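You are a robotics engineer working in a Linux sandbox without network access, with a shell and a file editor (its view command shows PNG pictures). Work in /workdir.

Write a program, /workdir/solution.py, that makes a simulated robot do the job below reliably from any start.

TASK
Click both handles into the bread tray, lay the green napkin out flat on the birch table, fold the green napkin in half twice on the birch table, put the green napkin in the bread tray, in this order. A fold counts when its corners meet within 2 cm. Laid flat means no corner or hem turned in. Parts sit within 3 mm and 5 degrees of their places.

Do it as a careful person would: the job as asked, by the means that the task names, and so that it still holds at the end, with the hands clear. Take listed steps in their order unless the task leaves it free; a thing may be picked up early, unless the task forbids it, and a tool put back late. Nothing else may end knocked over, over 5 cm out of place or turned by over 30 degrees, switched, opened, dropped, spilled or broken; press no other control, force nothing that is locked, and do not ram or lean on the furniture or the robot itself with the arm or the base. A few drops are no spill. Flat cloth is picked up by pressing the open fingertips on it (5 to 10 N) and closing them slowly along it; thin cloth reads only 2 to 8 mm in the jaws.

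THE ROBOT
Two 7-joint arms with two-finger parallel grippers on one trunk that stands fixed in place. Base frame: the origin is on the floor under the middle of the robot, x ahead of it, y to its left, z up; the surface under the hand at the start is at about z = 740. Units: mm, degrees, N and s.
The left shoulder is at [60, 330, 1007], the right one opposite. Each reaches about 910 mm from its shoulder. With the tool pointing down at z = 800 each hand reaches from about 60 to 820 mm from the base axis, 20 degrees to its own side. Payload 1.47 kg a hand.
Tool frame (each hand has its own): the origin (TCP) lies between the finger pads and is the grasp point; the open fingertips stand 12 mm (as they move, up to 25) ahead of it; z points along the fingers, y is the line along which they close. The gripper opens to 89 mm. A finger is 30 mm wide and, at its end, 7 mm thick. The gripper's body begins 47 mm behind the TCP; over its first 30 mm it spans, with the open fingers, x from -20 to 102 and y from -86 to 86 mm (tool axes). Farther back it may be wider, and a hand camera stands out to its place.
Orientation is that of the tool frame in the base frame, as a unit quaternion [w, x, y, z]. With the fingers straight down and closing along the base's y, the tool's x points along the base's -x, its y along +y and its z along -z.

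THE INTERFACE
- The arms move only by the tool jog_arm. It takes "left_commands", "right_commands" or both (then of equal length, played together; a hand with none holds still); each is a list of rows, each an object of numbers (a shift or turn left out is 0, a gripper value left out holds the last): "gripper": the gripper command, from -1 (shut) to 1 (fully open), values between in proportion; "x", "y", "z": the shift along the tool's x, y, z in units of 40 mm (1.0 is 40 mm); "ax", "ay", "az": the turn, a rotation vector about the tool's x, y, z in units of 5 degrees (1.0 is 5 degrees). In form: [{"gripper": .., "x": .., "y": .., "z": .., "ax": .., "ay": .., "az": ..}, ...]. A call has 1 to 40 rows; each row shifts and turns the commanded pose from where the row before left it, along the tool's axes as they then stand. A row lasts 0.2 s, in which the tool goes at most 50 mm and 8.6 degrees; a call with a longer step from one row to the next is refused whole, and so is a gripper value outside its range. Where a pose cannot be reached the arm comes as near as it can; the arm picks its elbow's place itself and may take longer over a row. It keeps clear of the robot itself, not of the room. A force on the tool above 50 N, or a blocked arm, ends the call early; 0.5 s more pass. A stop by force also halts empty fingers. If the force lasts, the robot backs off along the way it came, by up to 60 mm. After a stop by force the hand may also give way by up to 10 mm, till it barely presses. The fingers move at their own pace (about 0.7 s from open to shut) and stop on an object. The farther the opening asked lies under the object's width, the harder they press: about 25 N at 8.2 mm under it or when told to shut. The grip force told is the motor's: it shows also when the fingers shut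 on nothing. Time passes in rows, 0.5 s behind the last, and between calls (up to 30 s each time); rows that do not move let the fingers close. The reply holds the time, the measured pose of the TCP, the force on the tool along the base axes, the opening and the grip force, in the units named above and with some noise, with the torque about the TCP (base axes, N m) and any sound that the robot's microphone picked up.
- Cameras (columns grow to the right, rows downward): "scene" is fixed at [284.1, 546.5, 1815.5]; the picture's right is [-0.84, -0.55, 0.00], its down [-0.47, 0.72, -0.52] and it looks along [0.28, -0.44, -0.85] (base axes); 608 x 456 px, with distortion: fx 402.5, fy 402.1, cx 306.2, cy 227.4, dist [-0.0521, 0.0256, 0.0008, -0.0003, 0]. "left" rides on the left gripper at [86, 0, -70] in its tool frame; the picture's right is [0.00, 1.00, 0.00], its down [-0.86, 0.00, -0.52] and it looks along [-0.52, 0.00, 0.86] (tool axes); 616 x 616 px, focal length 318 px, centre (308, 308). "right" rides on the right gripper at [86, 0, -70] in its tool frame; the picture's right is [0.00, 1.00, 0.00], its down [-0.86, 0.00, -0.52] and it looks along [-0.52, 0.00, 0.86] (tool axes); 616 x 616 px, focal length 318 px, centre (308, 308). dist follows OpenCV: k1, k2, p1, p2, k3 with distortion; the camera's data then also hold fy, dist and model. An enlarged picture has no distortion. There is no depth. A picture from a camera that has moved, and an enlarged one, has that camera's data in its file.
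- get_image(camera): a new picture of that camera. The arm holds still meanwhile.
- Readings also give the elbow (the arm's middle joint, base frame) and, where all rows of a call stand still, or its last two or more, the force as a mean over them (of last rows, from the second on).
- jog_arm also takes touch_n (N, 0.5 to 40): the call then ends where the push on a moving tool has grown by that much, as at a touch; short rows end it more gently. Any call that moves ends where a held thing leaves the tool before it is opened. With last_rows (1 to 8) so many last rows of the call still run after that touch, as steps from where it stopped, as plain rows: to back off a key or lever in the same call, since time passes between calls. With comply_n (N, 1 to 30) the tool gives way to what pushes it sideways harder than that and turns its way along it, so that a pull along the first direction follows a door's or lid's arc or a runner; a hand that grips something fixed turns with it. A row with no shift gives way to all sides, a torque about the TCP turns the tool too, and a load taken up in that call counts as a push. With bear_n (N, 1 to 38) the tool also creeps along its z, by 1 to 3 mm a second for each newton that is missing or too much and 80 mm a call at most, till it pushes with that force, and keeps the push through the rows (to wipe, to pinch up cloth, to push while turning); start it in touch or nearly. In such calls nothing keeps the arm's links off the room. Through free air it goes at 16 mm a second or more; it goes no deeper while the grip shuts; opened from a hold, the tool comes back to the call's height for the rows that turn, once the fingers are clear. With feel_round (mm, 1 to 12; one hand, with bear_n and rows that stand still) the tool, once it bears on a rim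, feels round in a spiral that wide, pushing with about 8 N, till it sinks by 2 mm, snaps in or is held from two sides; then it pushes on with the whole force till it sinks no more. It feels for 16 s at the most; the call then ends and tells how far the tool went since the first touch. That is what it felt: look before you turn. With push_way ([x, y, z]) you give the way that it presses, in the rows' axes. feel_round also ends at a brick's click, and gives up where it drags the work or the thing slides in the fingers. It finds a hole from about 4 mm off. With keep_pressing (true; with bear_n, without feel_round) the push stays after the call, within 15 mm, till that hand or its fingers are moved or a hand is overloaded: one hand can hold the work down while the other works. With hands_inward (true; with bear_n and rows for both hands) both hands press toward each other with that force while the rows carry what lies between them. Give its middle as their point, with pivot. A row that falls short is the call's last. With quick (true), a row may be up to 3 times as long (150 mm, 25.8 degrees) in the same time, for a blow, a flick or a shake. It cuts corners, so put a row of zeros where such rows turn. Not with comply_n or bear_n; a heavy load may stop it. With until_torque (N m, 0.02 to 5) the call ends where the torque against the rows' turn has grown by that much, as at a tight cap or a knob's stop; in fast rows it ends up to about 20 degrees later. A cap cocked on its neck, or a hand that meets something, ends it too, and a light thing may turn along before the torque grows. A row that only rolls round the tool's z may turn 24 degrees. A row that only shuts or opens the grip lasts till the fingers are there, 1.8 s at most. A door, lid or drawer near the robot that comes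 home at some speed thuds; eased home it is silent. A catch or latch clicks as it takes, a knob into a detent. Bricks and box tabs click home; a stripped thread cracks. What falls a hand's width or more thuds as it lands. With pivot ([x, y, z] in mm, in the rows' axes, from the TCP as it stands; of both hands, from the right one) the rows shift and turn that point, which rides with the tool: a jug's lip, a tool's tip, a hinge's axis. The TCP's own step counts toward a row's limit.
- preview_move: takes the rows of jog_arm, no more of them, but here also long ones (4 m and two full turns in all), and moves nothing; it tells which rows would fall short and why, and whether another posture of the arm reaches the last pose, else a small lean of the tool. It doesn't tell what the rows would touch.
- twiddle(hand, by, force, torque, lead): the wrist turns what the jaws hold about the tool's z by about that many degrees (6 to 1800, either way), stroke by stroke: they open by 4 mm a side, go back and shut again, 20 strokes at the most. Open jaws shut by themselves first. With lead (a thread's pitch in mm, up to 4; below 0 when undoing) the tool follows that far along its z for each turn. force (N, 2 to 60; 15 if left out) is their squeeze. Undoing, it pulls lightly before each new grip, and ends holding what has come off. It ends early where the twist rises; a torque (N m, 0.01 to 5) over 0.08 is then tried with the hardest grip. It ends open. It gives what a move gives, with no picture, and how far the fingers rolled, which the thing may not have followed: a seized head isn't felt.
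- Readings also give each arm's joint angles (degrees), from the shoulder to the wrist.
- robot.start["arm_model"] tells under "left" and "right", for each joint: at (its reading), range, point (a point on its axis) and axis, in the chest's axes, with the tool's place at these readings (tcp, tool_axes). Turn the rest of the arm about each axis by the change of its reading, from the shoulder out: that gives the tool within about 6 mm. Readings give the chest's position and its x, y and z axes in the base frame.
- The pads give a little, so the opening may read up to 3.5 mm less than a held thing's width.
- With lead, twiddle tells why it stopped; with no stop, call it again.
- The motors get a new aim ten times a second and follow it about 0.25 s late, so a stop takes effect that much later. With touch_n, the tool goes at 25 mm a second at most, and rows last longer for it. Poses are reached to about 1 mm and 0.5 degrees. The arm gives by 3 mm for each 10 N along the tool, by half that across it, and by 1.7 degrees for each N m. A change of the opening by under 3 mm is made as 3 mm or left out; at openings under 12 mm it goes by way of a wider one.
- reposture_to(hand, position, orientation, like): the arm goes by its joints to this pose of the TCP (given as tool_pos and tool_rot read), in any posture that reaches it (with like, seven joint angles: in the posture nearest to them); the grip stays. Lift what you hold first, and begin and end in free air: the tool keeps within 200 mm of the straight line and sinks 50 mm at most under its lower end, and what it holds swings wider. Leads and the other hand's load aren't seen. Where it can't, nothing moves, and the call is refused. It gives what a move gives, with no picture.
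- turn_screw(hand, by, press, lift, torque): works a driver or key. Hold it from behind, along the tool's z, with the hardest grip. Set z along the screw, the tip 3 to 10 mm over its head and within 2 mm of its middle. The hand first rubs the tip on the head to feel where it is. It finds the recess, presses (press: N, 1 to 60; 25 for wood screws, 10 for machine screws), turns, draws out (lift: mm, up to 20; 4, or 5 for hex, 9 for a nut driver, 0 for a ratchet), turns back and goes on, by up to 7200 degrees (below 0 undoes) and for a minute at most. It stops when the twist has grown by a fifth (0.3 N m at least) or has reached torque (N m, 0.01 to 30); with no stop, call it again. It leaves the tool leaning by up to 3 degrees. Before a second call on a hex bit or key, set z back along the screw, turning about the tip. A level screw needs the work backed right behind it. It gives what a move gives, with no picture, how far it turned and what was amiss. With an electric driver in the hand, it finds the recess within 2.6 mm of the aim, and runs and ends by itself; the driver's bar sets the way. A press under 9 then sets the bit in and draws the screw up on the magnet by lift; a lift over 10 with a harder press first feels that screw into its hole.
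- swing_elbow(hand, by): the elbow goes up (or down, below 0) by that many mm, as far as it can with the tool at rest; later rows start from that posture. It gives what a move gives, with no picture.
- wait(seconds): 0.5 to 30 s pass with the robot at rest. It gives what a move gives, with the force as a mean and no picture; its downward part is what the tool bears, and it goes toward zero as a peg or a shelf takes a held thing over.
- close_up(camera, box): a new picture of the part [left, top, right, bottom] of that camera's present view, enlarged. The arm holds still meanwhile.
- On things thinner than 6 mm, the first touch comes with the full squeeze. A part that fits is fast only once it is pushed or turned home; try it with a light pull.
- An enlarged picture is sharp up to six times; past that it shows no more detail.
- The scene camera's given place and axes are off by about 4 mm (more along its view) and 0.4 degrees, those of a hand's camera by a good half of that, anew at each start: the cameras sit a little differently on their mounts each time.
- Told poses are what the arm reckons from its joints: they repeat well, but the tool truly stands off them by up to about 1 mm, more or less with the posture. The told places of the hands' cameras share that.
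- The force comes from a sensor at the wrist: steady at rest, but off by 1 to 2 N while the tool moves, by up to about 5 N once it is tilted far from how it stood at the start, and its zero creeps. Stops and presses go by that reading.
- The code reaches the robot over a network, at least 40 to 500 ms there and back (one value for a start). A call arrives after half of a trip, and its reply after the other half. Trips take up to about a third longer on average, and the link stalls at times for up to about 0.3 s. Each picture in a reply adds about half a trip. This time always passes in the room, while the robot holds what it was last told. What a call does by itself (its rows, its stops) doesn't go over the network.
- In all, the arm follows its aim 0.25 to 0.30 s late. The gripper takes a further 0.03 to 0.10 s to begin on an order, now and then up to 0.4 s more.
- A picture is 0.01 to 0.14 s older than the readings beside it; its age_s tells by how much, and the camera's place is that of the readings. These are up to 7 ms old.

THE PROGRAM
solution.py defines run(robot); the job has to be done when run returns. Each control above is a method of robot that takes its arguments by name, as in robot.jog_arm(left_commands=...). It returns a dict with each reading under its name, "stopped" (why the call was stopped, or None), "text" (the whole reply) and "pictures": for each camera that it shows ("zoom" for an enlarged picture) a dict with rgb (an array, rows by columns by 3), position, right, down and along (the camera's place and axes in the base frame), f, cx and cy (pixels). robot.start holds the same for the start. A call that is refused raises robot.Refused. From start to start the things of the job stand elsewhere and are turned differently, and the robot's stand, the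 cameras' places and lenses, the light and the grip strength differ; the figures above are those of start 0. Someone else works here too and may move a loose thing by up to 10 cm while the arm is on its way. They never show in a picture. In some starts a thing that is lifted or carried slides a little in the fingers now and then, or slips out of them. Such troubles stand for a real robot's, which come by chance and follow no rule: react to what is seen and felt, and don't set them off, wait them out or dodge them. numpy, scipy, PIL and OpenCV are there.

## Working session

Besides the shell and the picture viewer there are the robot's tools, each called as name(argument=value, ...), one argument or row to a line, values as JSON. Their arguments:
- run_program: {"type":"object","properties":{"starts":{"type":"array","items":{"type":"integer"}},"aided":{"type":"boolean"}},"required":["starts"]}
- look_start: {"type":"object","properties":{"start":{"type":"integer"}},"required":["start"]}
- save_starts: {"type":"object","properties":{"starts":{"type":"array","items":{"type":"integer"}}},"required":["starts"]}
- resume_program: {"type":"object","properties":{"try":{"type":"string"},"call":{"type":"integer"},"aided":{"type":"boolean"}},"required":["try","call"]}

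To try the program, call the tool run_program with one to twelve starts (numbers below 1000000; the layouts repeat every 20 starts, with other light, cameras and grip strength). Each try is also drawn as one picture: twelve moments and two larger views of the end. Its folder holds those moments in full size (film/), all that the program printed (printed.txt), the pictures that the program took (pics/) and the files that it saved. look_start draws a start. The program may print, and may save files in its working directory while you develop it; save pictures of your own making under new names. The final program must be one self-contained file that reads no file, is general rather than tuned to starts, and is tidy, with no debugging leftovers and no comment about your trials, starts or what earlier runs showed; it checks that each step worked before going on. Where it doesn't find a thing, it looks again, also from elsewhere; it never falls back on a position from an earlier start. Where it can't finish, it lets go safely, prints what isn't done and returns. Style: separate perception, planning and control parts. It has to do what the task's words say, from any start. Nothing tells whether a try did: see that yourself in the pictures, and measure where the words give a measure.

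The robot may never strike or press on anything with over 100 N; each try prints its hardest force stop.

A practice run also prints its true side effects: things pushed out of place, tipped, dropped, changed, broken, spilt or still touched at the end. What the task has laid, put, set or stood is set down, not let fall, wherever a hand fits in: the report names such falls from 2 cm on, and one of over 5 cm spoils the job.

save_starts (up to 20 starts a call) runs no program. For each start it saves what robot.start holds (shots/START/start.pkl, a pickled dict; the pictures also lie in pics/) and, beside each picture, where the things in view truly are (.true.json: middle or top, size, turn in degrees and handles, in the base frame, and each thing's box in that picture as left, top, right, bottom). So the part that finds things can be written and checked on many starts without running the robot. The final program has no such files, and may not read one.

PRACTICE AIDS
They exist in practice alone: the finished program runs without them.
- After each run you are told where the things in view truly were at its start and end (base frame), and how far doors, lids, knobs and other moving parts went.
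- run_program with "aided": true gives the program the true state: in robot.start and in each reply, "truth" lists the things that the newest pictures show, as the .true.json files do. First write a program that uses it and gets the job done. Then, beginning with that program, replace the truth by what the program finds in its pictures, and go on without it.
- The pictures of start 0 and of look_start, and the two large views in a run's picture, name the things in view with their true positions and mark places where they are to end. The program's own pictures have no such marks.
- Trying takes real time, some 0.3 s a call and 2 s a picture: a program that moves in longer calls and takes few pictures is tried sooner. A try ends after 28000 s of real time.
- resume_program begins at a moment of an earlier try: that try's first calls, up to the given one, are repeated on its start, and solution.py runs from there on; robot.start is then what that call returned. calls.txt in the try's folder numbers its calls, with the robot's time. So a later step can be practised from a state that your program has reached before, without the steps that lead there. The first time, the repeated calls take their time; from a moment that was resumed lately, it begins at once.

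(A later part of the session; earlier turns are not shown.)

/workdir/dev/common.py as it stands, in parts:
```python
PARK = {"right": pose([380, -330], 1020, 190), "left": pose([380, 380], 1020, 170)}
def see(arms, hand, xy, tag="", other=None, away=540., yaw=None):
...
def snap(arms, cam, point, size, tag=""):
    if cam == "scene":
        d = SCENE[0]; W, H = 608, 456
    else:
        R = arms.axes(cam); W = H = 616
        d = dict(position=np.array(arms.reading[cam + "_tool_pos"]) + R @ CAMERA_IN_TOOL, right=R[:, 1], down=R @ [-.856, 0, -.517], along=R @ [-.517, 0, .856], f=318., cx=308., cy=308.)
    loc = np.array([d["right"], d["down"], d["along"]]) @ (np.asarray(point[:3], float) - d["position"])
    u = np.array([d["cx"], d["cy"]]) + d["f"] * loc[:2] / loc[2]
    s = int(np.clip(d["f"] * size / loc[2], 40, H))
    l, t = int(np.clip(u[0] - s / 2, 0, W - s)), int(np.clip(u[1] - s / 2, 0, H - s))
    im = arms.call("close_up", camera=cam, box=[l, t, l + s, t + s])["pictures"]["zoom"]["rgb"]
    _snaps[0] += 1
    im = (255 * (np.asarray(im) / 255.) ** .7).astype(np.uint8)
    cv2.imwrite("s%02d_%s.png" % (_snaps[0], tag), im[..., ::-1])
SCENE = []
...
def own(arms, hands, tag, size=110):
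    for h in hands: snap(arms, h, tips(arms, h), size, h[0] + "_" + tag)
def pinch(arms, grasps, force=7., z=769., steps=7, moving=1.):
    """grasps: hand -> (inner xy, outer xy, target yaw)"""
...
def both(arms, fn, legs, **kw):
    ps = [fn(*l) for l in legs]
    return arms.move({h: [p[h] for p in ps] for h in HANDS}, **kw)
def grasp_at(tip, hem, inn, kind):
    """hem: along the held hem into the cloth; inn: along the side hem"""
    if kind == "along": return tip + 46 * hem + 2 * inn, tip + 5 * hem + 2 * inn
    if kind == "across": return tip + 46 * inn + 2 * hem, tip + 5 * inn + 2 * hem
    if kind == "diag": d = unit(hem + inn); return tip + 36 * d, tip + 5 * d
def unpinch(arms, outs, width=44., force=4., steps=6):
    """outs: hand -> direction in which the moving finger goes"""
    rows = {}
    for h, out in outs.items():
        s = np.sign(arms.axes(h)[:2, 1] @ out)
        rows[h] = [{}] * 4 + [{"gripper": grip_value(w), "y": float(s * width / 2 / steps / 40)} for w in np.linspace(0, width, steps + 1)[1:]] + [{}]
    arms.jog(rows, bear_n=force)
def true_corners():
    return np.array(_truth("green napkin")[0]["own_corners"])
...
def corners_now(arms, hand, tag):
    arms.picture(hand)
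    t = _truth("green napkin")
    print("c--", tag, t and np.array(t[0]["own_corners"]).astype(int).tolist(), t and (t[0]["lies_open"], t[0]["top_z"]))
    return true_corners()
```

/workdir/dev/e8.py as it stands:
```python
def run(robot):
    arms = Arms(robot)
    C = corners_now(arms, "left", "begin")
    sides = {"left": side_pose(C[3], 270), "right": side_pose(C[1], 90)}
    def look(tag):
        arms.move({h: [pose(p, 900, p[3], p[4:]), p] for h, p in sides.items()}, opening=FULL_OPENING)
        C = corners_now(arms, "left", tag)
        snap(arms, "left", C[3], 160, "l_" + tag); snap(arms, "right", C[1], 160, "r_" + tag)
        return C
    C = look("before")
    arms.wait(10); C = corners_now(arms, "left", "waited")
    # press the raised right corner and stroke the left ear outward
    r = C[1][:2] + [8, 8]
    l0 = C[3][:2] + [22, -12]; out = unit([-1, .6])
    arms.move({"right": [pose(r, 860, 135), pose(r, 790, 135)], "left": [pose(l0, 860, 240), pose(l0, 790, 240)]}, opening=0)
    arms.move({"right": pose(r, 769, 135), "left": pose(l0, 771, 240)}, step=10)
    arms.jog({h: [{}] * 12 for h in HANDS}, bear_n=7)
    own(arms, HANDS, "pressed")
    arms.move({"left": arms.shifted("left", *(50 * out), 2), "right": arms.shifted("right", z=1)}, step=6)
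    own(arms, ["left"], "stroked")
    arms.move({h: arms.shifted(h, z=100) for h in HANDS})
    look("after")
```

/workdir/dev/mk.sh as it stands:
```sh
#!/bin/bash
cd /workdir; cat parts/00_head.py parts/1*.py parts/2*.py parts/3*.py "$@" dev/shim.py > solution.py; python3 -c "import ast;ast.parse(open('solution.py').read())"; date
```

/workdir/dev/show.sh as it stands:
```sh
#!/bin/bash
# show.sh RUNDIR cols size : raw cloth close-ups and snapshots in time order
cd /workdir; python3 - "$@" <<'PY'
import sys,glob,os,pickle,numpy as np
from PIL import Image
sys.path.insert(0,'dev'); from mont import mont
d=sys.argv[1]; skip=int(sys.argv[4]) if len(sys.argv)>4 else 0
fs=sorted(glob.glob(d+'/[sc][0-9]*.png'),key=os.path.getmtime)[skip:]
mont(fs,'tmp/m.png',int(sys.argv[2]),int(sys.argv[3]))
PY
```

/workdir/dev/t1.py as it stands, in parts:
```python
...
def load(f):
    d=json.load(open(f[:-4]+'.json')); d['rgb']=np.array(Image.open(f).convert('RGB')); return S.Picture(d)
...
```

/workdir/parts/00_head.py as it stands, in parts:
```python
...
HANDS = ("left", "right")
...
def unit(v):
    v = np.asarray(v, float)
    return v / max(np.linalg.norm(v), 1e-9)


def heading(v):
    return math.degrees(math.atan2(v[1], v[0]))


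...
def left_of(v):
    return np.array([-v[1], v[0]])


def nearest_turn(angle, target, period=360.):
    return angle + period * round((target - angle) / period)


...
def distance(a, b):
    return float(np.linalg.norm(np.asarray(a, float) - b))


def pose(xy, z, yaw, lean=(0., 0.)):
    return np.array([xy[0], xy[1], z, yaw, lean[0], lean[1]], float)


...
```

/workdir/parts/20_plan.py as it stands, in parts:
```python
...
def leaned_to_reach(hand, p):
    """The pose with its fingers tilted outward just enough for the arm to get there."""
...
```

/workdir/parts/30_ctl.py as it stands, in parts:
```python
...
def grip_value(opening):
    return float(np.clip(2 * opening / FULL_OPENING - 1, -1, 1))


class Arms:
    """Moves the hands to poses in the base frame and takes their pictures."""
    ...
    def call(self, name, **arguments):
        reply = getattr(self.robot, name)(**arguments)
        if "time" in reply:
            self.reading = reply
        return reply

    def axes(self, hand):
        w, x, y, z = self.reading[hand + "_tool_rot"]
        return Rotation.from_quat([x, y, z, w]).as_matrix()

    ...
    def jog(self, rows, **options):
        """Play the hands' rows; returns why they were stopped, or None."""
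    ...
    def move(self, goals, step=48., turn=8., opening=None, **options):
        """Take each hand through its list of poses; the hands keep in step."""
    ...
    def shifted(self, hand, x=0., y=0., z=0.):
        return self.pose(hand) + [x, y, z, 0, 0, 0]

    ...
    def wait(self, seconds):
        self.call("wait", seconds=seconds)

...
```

View /workdir/tmp/m.png

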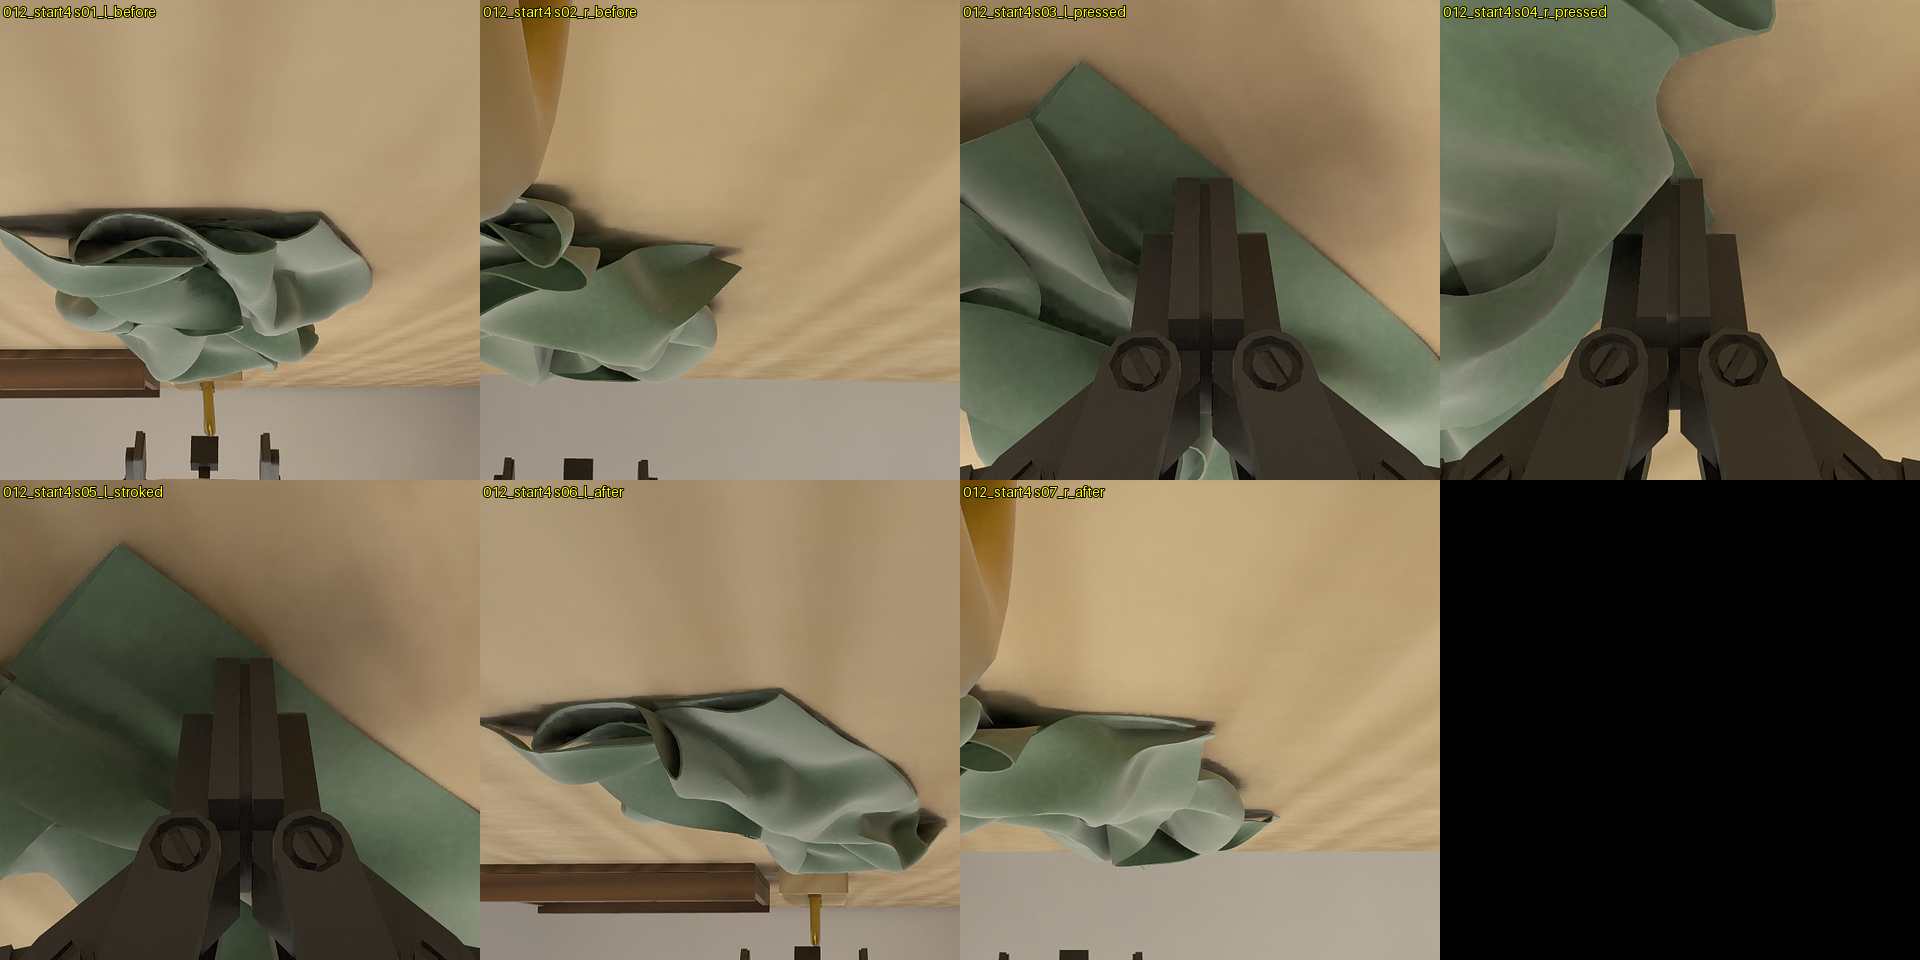

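```bash
cd /workdir && sed -i 's|side_pose(C\[1\], 90)}|side_pose(C[1], 70, 170)}|' dev/e8.py && sed -i 's|    im = (255 \* (np.asarray(im) / 255.) \*\* .7).astype(np.uint8)|    im = (255 * (np.asarray(im) / 255.) ** .7).astype(np.uint8)\n    if d["down"][2] > .5: im = im[::-1, ::-1]|' dev/common.py && dev/mk.sh dev/common.py dev/e8.py
```

```text
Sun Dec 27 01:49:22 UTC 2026
```

resume_program(
  try="011_start4",
  call=62,
  aided=true,
)

```text
start 4: the program ran to its end; ended at 163 s after 19 calls; force stops 0; side effects: none; picture: runs/013_start4/film.png
truly, at the start (base frame, mm): bread tray middle [387.0, -450.0, 756.0], turned -91.0 degrees; brass handle middle [566.0, -495.0, 779.0], turned -180.0 degrees; brass handle middle [566.0, -375.0, 779.0], turned -180.0 degrees; green napkin middle [505.0, 253.0, 759.0], its own corners [[422.0, 191.0, 741.0], [448.0, 275.0, 740.0], [449.0, 277.0, 776.0], [655.0, 212.0, 741.0]], 26% lying open; birch table top [596.0, -380.0, 740.0], turned -90.0 degrees; bread tray top [387.0, -450.0, 748.0], turned -91.0 degrees; handle block middle [566.0, -435.0, 753.0], turned -90.0 degrees
truly, at the end (base frame, mm): bread tray middle [387.0, -450.0, 756.0], turned -91.0 degrees; brass handle middle [566.0, -495.0, 779.0], turned -180.0 degrees; brass handle middle [566.0, -375.0, 779.0], turned -180.0 degrees; green napkin middle [573.0, 92.0, 742.0], its own corners [[545.0, -88.0, 741.0], [506.0, -78.0, 750.0], [479.0, 268.0, 742.0], [466.0, 226.0, 753.0]], 51% lying open; birch table top [596.0, -380.0, 740.0], turned -90.0 degrees; handle block middle [566.0, -435.0, 753.0], turned -90.0 degrees
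real 90 s;
```

```bash
cd /workdir && d=$(ls -d runs/* | tail -1); cut -c1-230 $d/log.txt | grep -E "bear|^c|rror|File|reach|stopped"; dev/show.sh $d 4 480 0
```

```text
c-- begin [[535, -98, 741], [507, -81, 765], [519, 263, 741], [505, 229, 759]] (0.51, 765.0)
c-- before [[535, -98, 741], [507, -81, 765], [519, 263, 741], [505, 229, 759]] (0.51, 765.0)
c-- waited [[535, -98, 741], [507, -81, 765], [519, 263, 741], [505, 229, 759]] (0.51, 765.0)
    #10 t=153.0 jog_arm {'bear_n': 7} | l [528.7, 216.6, 766.7, 239.7, 0.3, 0.0] F[-1.5, 0.4, 6.0] g0.0/23 | r [517.0, -72.0, 766.1, 135.1, 0.5, -0.1] F[-0.6, -0.8, 6.0] g0.0/23
c-- after [[545, -88, 741], [506, -78, 750], [479, 268, 742], [466, 226, 753]] (0.51, 755.0)
```

View /workdir/tmp/m.png

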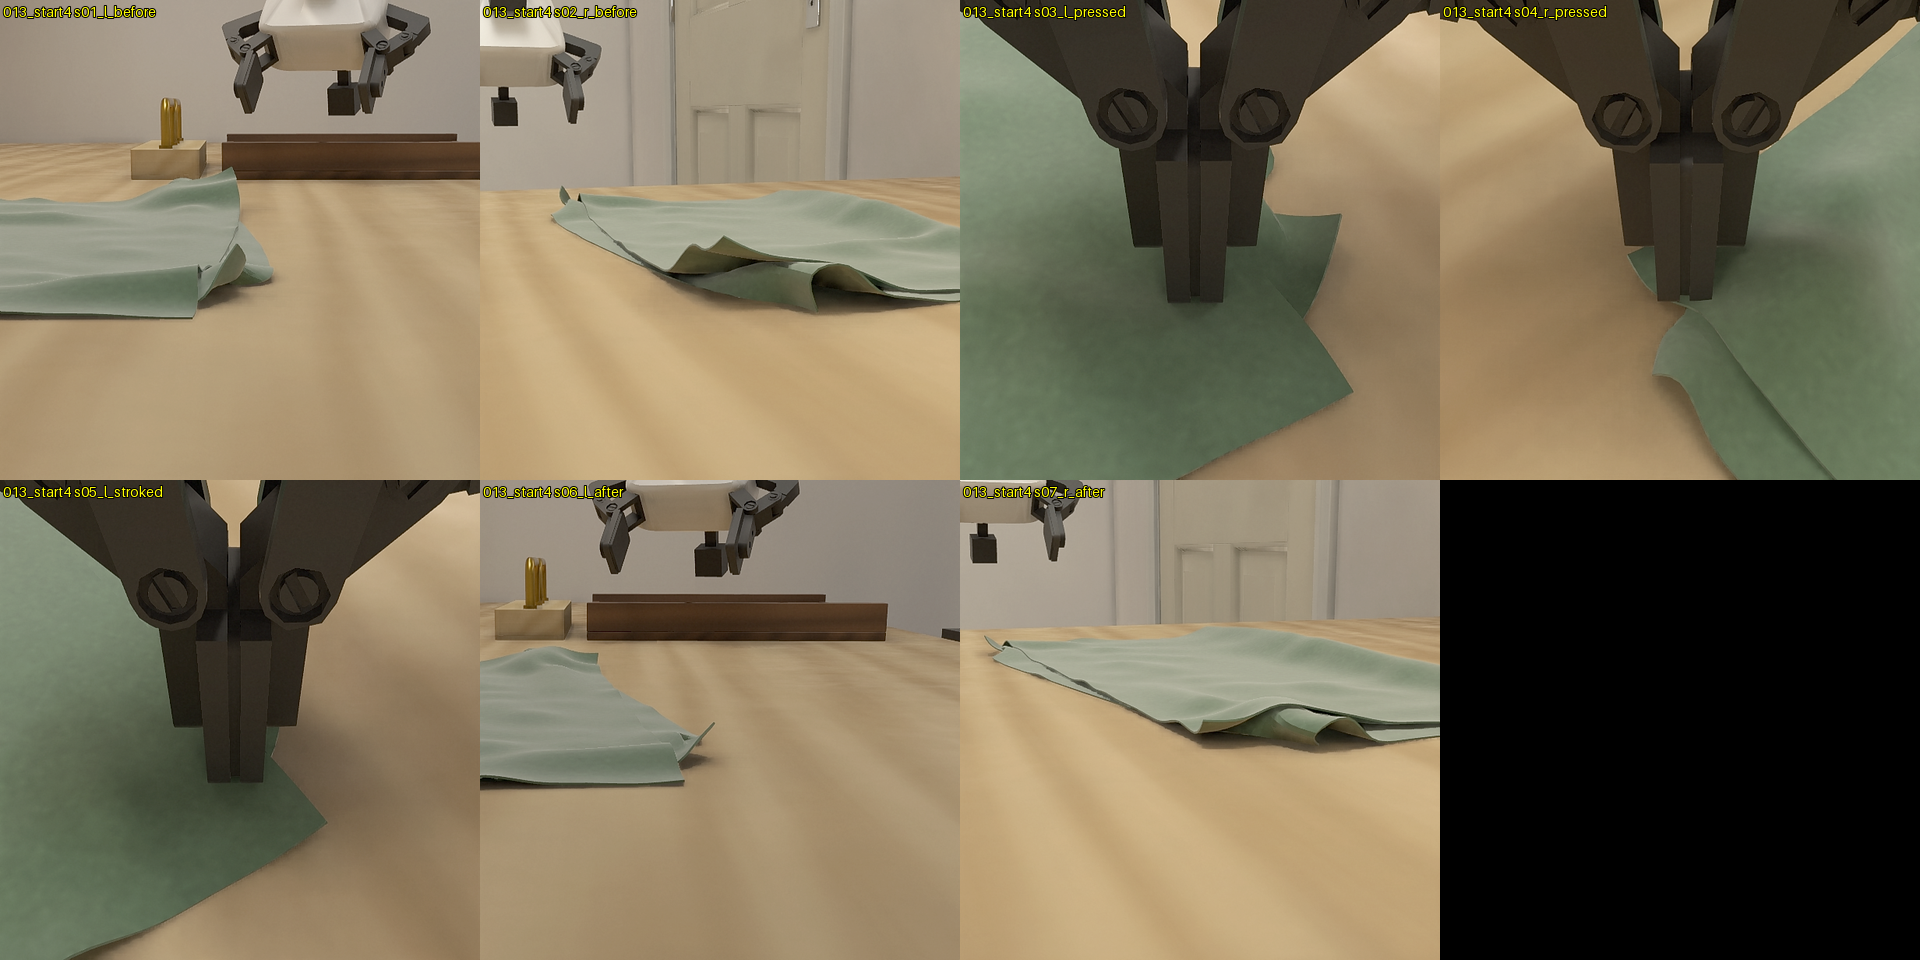

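```bash
cd /workdir && sed -n 40,52p runs/011_start4/calls.txt; python3 -c "
import pickle
s=pickle.load(open('shots/0/start.pkl','rb'))
for h in ('left','right'):
    m=s['arm_model'][h]; print(h,[j['range'] for j in m['joints']] if 'joints' in m else m)
"
cat > dev/e9.py <<'EOF'
def run(robot):
    arms = Arms(robot)
    SCENE.append(arms.call("get_image", camera="scene")["pictures"]["scene"])
    C = true_corners()[:, :2]
    l, r = C[2], C[1]
    hem = unit(l - r); inn = -left_of(hem)
    arms.move({"left": pose([330, 230], 950, 10), "right": pose([330, -70], 950, 350)})
    g = {"left": (*grasp_at(l, -hem, inn, "along"), 0.), "right": (*grasp_at(r, hem, inn, "along"), 360.)}
    assert not pinch(arms, g)
    d = distance(arms.pose("left")[:2], arms.pose("right")[:2]) + 4
    Y = 40
    at = lambda x, z: {h: leaned_to_reach(h, pose([x, Y + s * d / 2], z, y)) for h, s, y in (("left", 1, 0), ("right", -1, 360))}
    both(arms, at, [(350, 850), (450, 1140), (260, 1135)], step=36)
    arms.wait(.5)
    both(arms, at, [(330, 1100), (620, 850), (670, 820)], step=30)
    snap(arms, "scene", [470, Y, 740], 520, "out")
    corners_now(arms, "left", "out")
    both(arms, at, [(640, 870), (560, 910), (450, 880)], step=25)
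    C = corners_now(arms, "left", "over")
    own(arms, HANDS, "over", 300)
    x = (C[0, 0] + C[3, 0] - 28) / 2 + 2
    both(arms, at, [(x + 25, 800), (x, 775)], step=15)
    own(arms, HANDS, "down", 160)
    arms.move(at(x, 769), step=10)
    unpinch(arms, {"left": [0, 1], "right": [0, -1]})
    own(arms, HANDS, "open", 160)
    arms.move({h: arms.shifted(h, z=110) for h in HANDS})
    c = see(arms, "left", [x + 90, Y], "fold1", {"right": PARK["right"]}, away=450)
EOF
dev/mk.sh dev/common.py dev/e9.py
```

```text
40 88.6 s jog_arm
41 91.7 s jog_arm
42 91.9 s close_up
43 92.4 s close_up
44 94.0 s jog_arm
45 97.2 s jog_arm
46 97.5 s get_image
47 97.9 s close_up
48 103.4 s jog_arm
49 104.8 s jog_arm
50 109.1 s jog_arm
51 109.5 s close_up
52 109.9 s close_up
left {'at': [40.72, -6.76, -11.54, 118.53, -1.43, 68.18, -150.25], 'range': [[-175.0, 175.0], [-116.0, 118.0], [-175.0, 175.0], [-3.0, 181.0], [-175.0, 175.0], [-95.0, 178.0], [-175.0, 175.0]], 'point': [[60.0, 330.0, 0.0], [60.0, 330.0, 0.0], [33.9, 352.5, 291.0], [79.4, 327.1, 297.0], [381.2, 156.5, 241.1], [381.2, 156.5, 241.1], [447.1, 118.8, 144.0]], 'axis': [[0.0, 0.0, -1.0], [0.6524, 0.7579, 0.0], [0.0892, -0.0768, -0.9931], [0.4886, 0.8722, -0.0235], [-0.8051, 0.4611, 0.3731], [0.4969, 0.8678, -0.0003], [0.0015, -0.0004, 1.0]], 'slides': [False, False, False, False, False, False, False], 'tcp': [446.8, 118.9, -5.8], 'tool_axes': [[-1.0, 0.0008, 0.0015], [0.0008, 1.0, 0.0004], [-0.0015, 0.0004, -1.0]]}
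right {'at': [-44.08, -13.7, -3.1, 128.89, -0.81, 64.8, 133.21], 'range': [[-175.0, 175.0], [-116.0, 118.0], [-175.0, 175.0], [-3.0, 181.0], [-175.0, 175.0], [-95.0, 178.0], [-175.0, 175.0]], 'point': [[60.0, -330.0, 0.0], [60.0, -330.0, 0.0], [10.1, -281.7, 284.7], [44.8, -319.2, 297.1], [278.9, -569.7, 221.3], [278.9, -569.7, 221.3], [331.0, -625.0, 124.3]], 'axis': [[0.0, 0.0, 1.0], [0.6956, 0.7184, 0.0], [-0.1702, 0.1648, 0.9715], [0.7323, 0.6808, 0.0128], [0.62, -0.6589, -0.4259], [0.7283, 0.6853, 0.0], [0.0, 0.0, -1.0]], 'slides': [False, False, False, False, False, False, False], 'tcp': [331.0, -625.0, -25.5], 'tool_axes': [[-1.0, -0.0007, 0.0], [-0.0007, 1.0, 0.0], [0.0, 0.0, -1.0]]}
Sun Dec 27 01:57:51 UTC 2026
```

resume_program(
  try="011_start4",
  call=47,
  aided=true,
)

```text
start 4: the program ran to its end; ended at 145 s after 25 calls; force stops 0; side effects: none; picture: runs/014_start4/film.png
truly, at the start (base frame, mm): bread tray middle [387.0, -450.0, 756.0], turned -91.0 degrees; brass handle middle [566.0, -495.0, 779.0], turned -180.0 degrees; brass handle middle [566.0, -375.0, 779.0], turned -180.0 degrees; green napkin middle [505.0, 253.0, 759.0], its own corners [[422.0, 191.0, 741.0], [448.0, 275.0, 740.0], [449.0, 277.0, 776.0], [655.0, 212.0, 741.0]], 26% lying open; birch table top [596.0, -380.0, 740.0], turned -90.0 degrees; bread tray top [387.0, -450.0, 748.0], turned -91.0 degrees; handle block middle [566.0, -435.0, 753.0], turned -90.0 degrees
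truly, at the end (base frame, mm): bread tray middle [387.0, -450.0, 756.0], turned -91.0 degrees; brass handle middle [566.0, -495.0, 779.0], turned -180.0 degrees; brass handle middle [566.0, -375.0, 779.0], turned -180.0 degrees; green napkin middle [492.0, 35.0, 742.0], its own corners [[412.0, -145.0, 742.0], [409.0, -128.0, 747.0], [404.0, 205.0, 747.0], [409.0, 211.0, 748.0]], 52% lying open; birch table top [596.0, -380.0, 740.0], turned -90.0 degrees; bread tray top [387.0, -450.0, 748.0], turned -91.0 degrees; handle block middle [566.0, -435.0, 753.0], turned -90.0 degrees
real 126 s;
```

```bash
cd /workdir && d=$(ls -d runs/* | tail -1); cut -c1-230 $d/log.txt | grep -E "bear|^c|rror|File|reach|stopped"; dev/show.sh $d 4 480 0
```

```text
    #5 t=110.9 jog_arm {'bear_n': 7.0} | l [299.5, 202.9, 766.2, -0.1, 0.5, -0.0] F[1.0, 0.6, 4.4] g2.0/28 | r [297.5, -43.0, 765.9, 359.5, 0.5, -0.0] F[0.0, -1.7, 6.0] g2.0/28
c-- out [[411, -141, 741], [668, -92, 783], [667, 177, 785], [427, 190, 757]] (0.8, 810.0)
c-- over [[412, -140, 741], [450, -95, 842], [448, 174, 842], [428, 189, 757]] (0.48, 868.0)
    #19 t=135.9 jog_arm {'bear_n': 4.0} | l [408.6, 186.7, 768.6, -0.0, 0.2, -0.3] F[-0.5, 0.0, 0.1] g44.1/0 | r [408.5, -107.1, 768.5, 360.5, 0.5, 0.2] F[0.0, -0.2, 0.3] g44.4/0
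c01 fold1 area 0.51 true [[412, -145, 742], [409, -128, 747], [404, 205, 747], [409, 211, 748]] 0.52
```

View /workdir/tmp/m.png

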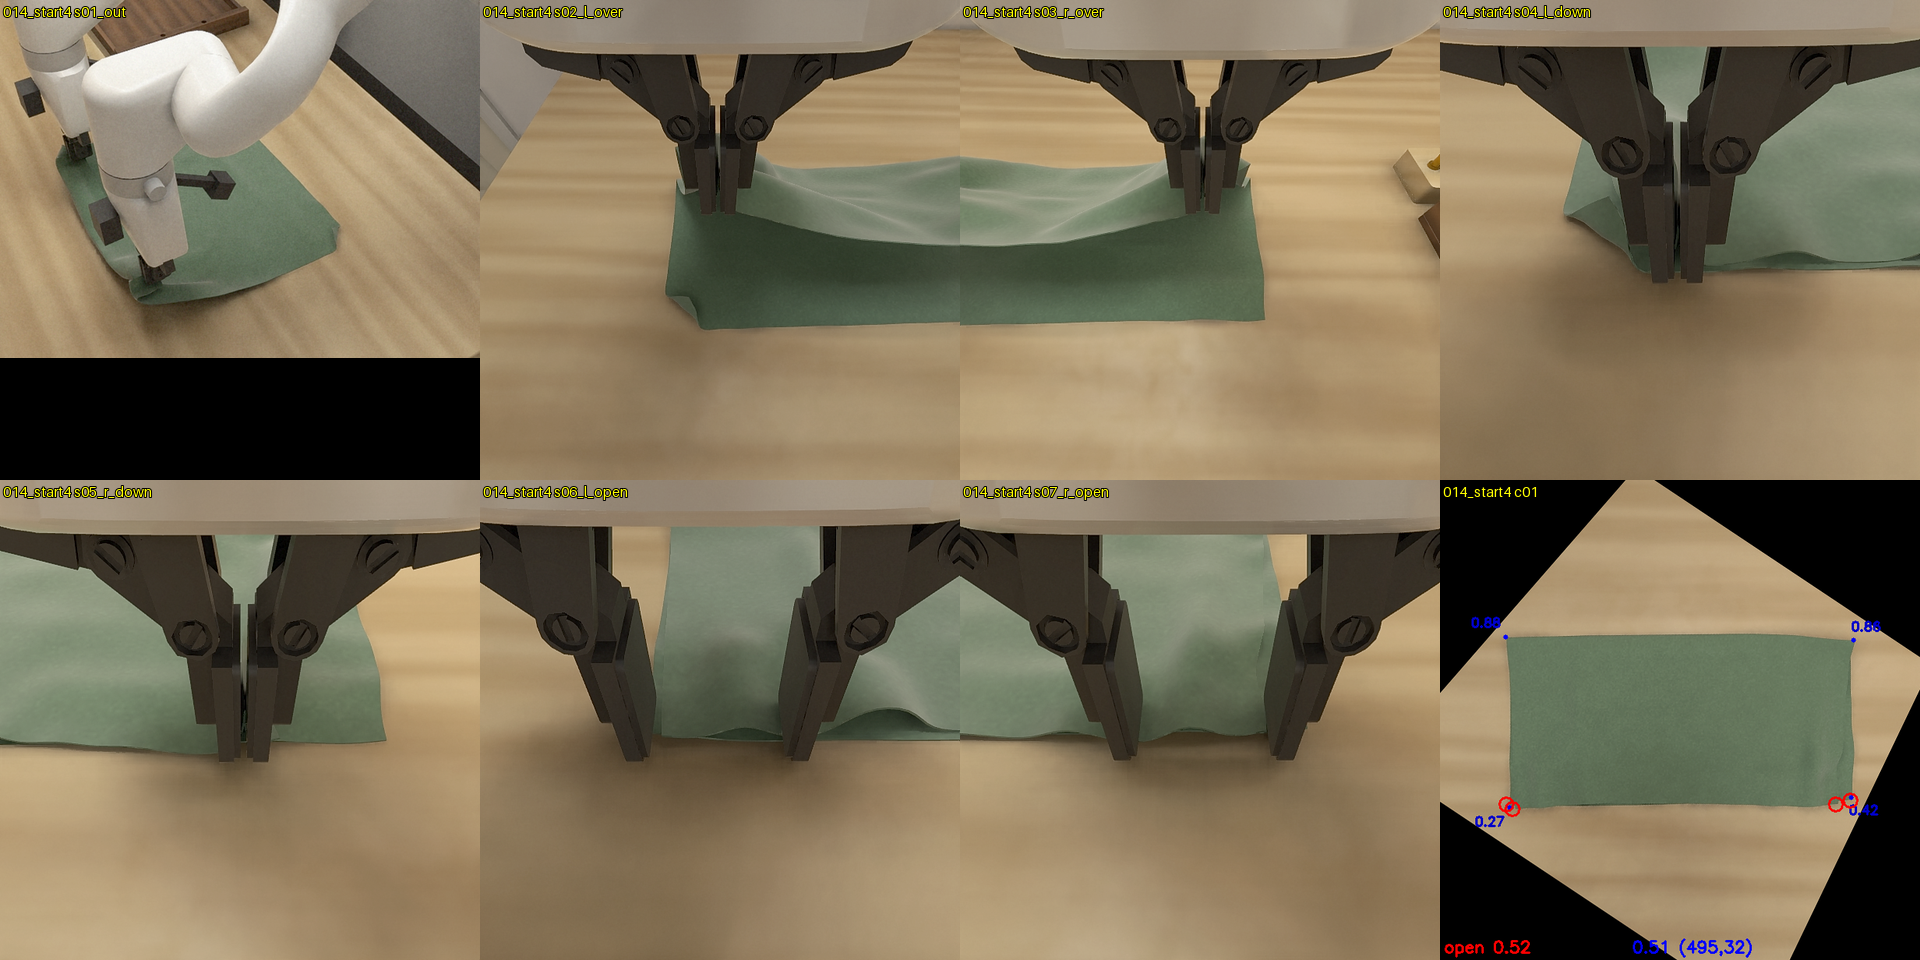

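```bash
cd /workdir && tail -2 runs/014_start4/calls.txt && cat >> dev/common.py <<'EOF'
def touch_z(w):
    return float(np.interp(w, [5, 20, 40, 60, 75, 89], [764.1, 764.7, 763.6, 760.6, 756.6, 751.8]))
def wide_pinch(arms, hand, inner, outer, target, layers=2, moving=0., force=8., floor=0.):
    mid = (inner + outer) / 2; w = distance(inner, outer); yaw = nearest_turn(heading(outer - inner) + 90, target, 180)
    z = touch_z(w) + 1.5 * layers + floor
    arms.move({hand: [pose(mid, 880, yaw), pose(mid, z + 20, yaw)]}, opening=w)
    arms.move({hand: pose(mid, z + 2, yaw)}, step=12)
    s = np.sign(arms.axes(hand)[:2, 1] @ (inner - outer)) * moving
    ws = np.linspace(w, 0, int(w / 6) + 1)
    rows = [{}] * 6 + [{"gripper": grip_value(b), "y": float(s * (a - b) / 2 / 40), "z": float((touch_z(a) - touch_z(b)) / 40)} for a, b in zip(ws[:-1], ws[1:])] + [{}]
    arms.jog({hand: rows}, bear_n=force)
    return yaw
def wide_unpinch(arms, hand, w, out=None, layers=2, press=1.):
    s = 0 if out is None else np.sign(arms.axes(hand)[:2, 1] @ out)
    p = arms.pose(hand); p[2] = touch_z(8) + 1.5 * layers - press
    arms.move({hand: p}, step=8)
    ws = np.linspace(4, w, int(w / 6) + 1)
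    rows = [{"gripper": grip_value(b), "y": float(s * (b - a) / 2 / 40), "z": float((touch_z(a) - touch_z(b)) / 40)} for a, b in zip(ws[:-1], ws[1:])] + [{}]
    arms.jog({hand: rows})
EOF
cat > dev/e10.py <<'EOF'
def run(robot):
    arms = Arms(robot)
    SCENE.append(arms.call("get_image", camera="scene")["pictures"]["scene"])
    arms.move({"left": pose([300, 420], 1050, 170)})
    h = "right"
    X = 495
    yaw = wide_pinch(arms, h, np.array([X, -132 + 62.]), np.array([X, -132 + 6.]), 180, moving=1)
    own(arms, [h], "pinched", 260)
    at = lambda y, z: leaned_to_reach(h, pose([450, y], z, yaw))
    arms.move({h: [at(-70, 850), at(-20, 1110), at(-170, 1105)]}, step=36)
    arms.wait(.5)
    snap(arms, "scene", [450, -170, 930], 520, "hang")
    arms.move({h: [at(-100, 1070), at(150, 850), at(200, 820)]}, step=30)
    snap(arms, "scene", [450, 50, 740], 520, "out")
    arms.move({h: [at(170, 870), at(90, 900), at(20, 880)]}, step=25)
    C = corners_now(arms, h, "over")
    y = (C[2, 1] + C[3, 1]) / 2 + 62
    arms.move({h: [at(y + 25, 800), at(y, 778)]}, step=15)
    own(arms, [h], "down", 300)
    wide_unpinch(arms, h, 58, [0, -1], layers=4)
    own(arms, [h], "open", 300)
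    arms.move({h: arms.shifted(h, z=110)})
    c = see(arms, h, [450, y + 30], "fold2", away=350)
    m = c.middle
    yaw = wide_pinch(arms, h, m + [42, 0], m - [42, 0], 270, layers=4)
    own(arms, [h], "pinched", 260)
    arms.move({h: [pose(m, 800, yaw), pose(m, 900, yaw), pose(m + [0, -100], 900, yaw)]}, step=25)
    snap(arms, "scene", [*(m + [0, -100]), 860], 330, "carry")
    own(arms, [h], "carry", 260)
    arms.move({h: pose(m + [0, -100], 780, yaw)}, step=15)
    wide_unpinch(arms, h, 84, None, layers=4)
    own(arms, [h], "open", 300)
    arms.move({h: arms.shifted(h, z=110)})
    c = see(arms, h, m + [0, -100], "carried", away=350)
EOF
dev/mk.sh dev/common.py dev/e10.py
```

```text
71 143.8 s get_image
72 144.3 s close_up
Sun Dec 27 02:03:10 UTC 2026
```

resume_program(
  try="014_start4",
  call=72,
  aided=true,
)

```text
start 4: the program ran to its end; ended at 211 s after 37 calls; force stops 0; side effects: none; picture: runs/015_start4/film.png
truly, at the start (base frame, mm): bread tray middle [387.0, -450.0, 756.0], turned -91.0 degrees; brass handle middle [566.0, -495.0, 779.0], turned -180.0 degrees; brass handle middle [566.0, -375.0, 779.0], turned -180.0 degrees; green napkin middle [505.0, 253.0, 759.0], its own corners [[422.0, 191.0, 741.0], [448.0, 275.0, 740.0], [449.0, 277.0, 776.0], [655.0, 212.0, 741.0]], 26% lying open; birch table top [596.0, -380.0, 740.0], turned -90.0 degrees; bread tray top [387.0, -450.0, 748.0], turned -91.0 degrees; handle block middle [566.0, -435.0, 753.0], turned -90.0 degrees
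truly, at the end (base frame, mm): bread tray middle [387.0, -450.0, 756.0], turned -91.0 degrees; brass handle middle [566.0, -495.0, 779.0], turned -180.0 degrees; brass handle middle [566.0, -375.0, 779.0], turned -180.0 degrees; green napkin middle [469.0, -65.0, 756.0], its own corners [[429.0, -128.0, 741.0], [400.0, -123.0, 749.0], [394.0, -92.0, 741.0], [456.0, -61.0, 741.0]], 16% lying open; birch table top [596.0, -380.0, 740.0], turned -90.0 degrees; bread tray top [387.0, -450.0, 748.0], turned -91.0 degrees; handle block middle [566.0, -435.0, 753.0], turned -90.0 degrees
real 258 s;
```

```bash
cd /workdir; d=$(ls -d runs/* | tail -1); cut -c1-230 $d/log.txt | grep -E "bear|^c|rror|File|reach|stopped"; dev/show.sh $d 4 480 0
```

```text
    #5 t=155.9 jog_arm {'bear_n': 8.0} | r [497.0, -71.5, 767.0, 179.8, 0.1, -0.1] F[0.6, -2.0, 8.0] g9.9/28
c-- over [[415, -7, 753], [404, -20, 811], [391, -85, 741], [450, -47, 741]] (0.24, 870.0)
c01 fold2 area 0.25 true [[414, -24, 751], [371, -18, 743], [388, -99, 748], [450, -62, 741]] 0.24
    #25 t=192.3 jog_arm {'bear_n': 8.0} | r [470.1, -8.2, 769.0, 269.8, 0.5, 0.2] F[2.2, -0.3, 7.7] g3.5/28
c02 carried area 0.16 true [[429, -128, 741], [400, -123, 749], [394, -92, 741], [456, -61, 741]] 0.16
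```

View /workdir/tmp/m.png

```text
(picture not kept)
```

```bash
cd /workdir && cat > dev/e11.py <<'EOF'
def run(robot):
    arms = Arms(robot)
    SCENE.append(arms.call("get_image", camera="scene")["pictures"]["scene"])
    arms.move({"left": pose([570, 30], 950, 180), "right": pose([400, -220], 950, 360)})
    E = -134
    g = {"left": (np.array([573., E + 48]), np.array([573., E + 5]), 180.), "right": (np.array([418., E + 48]), np.array([418., E + 5]), 360.)}
    assert not pinch(arms, g, z=770.5)
    own(arms, HANDS, "pinched", 200)
    d = 157; X = 450
    at = lambda y, z: {h: leaned_to_reach(h, pose([X + s * d / 2, y], z, w)) for h, s, w in (("left", 1, 180), ("right", -1, 360))}
    both(arms, at, [(-70, 850), (-20, 1100), (-150, 1105)], step=36)
    arms.wait(.5)
    snap(arms, "scene", [X, -150, 930], 520, "hang")
    both(arms, at, [(-90, 1075), (140, 850), (190, 820)], step=30)
    snap(arms, "scene", [X, 50, 740], 520, "out")
    both(arms, at, [(160, 870), (80, 900), (20, 880)], step=25)
    C = corners_now(arms, "right", "over")
    own(arms, HANDS, "over", 400)
    y = (C[2, 1] + C[3, 1]) / 2 + 44
    both(arms, at, [(y + 25, 800), (y, 778)], step=15)
    own(arms, HANDS, "down", 200)
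    arms.move(at(y, 772), step=10)
    unpinch(arms, {"left": [0, -1], "right": [0, -1]})
    own(arms, HANDS, "open", 200)
    arms.move({h: arms.shifted(h, z=110) for h in HANDS})
    arms.move({"left": pose([450, 350], 1000, 170)})
    c = see(arms, "right", [X, y + 45], "fold2", away=350)
EOF
dev/mk.sh dev/common.py dev/e11.py
```

```text
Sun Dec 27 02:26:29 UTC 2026
```

resume_program(
  try="014_start4",
  call=72,
  aided=true,
)

```text
start 4: the program ran to its end; ended at 191 s after 28 calls; force stops 0; side effects: none; picture: runs/016_start4/film.png
truly, at the start (base frame, mm): bread tray middle [387.0, -450.0, 756.0], turned -91.0 degrees; brass handle middle [566.0, -495.0, 779.0], turned -180.0 degrees; brass handle middle [566.0, -375.0, 779.0], turned -180.0 degrees; green napkin middle [505.0, 253.0, 759.0], its own corners [[422.0, 191.0, 741.0], [448.0, 275.0, 740.0], [449.0, 277.0, 776.0], [655.0, 212.0, 741.0]], 26% lying open; birch table top [596.0, -380.0, 740.0], turned -90.0 degrees; bread tray top [387.0, -450.0, 748.0], turned -91.0 degrees; handle block middle [566.0, -435.0, 753.0], turned -90.0 degrees
truly, at the end (base frame, mm): bread tray middle [387.0, -450.0, 756.0], turned -91.0 degrees; brass handle middle [566.0, -495.0, 779.0], turned -180.0 degrees; brass handle middle [566.0, -375.0, 779.0], turned -180.0 degrees; green napkin middle [453.0, -3.0, 745.0], its own corners [[375.0, -46.0, 741.0], [363.0, -63.0, 744.0], [367.0, -76.0, 741.0], [377.0, -91.0, 741.0]], 25% lying open; birch table top [596.0, -380.0, 740.0], turned -90.0 degrees; bread tray top [387.0, -450.0, 748.0], turned -91.0 degrees
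real 144 s;
```

```bash
cd /workdir; d=$(ls -d runs/* | tail -1); cut -c1-330 $d/log.txt | grep -E "bear|^c|rror|File|reach|stopped"; dev/show.sh $d 4 480 0
```

```text
    #5 t=157.5 jog_arm {'bear_n': 7.0} | l [573.4, -89.6, 767.5, 180.0, 0.3, -0.3] F[-1.1, -2.1, 7.1] g7.5/12 | r [420.3, -86.0, 766.6, 360.0, 0.7, 0.3] F[0.5, -2.1, 6.5] g2.9/8
c-- over [[365, 11, 841], [364, 20, 866], [368, -82, 741], [380, -94, 741]] (0.26, 880.0)
    #21 t=180.7 jog_arm {'bear_n': 4.0} | l [528.1, -66.5, 772.2, 179.8, -0.1, -0.3] F[0.2, -0.2, 0.5] g43.5/0 | r [371.5, -65.7, 770.6, 360.3, -0.2, 0.3] F[0.1, -0.1, 0.4] g44.1/0
c01 fold2 area 0.26 true [[375, -46, 741], [363, -63, 744], [367, -76, 741], [377, -91, 741]] 0.25
```

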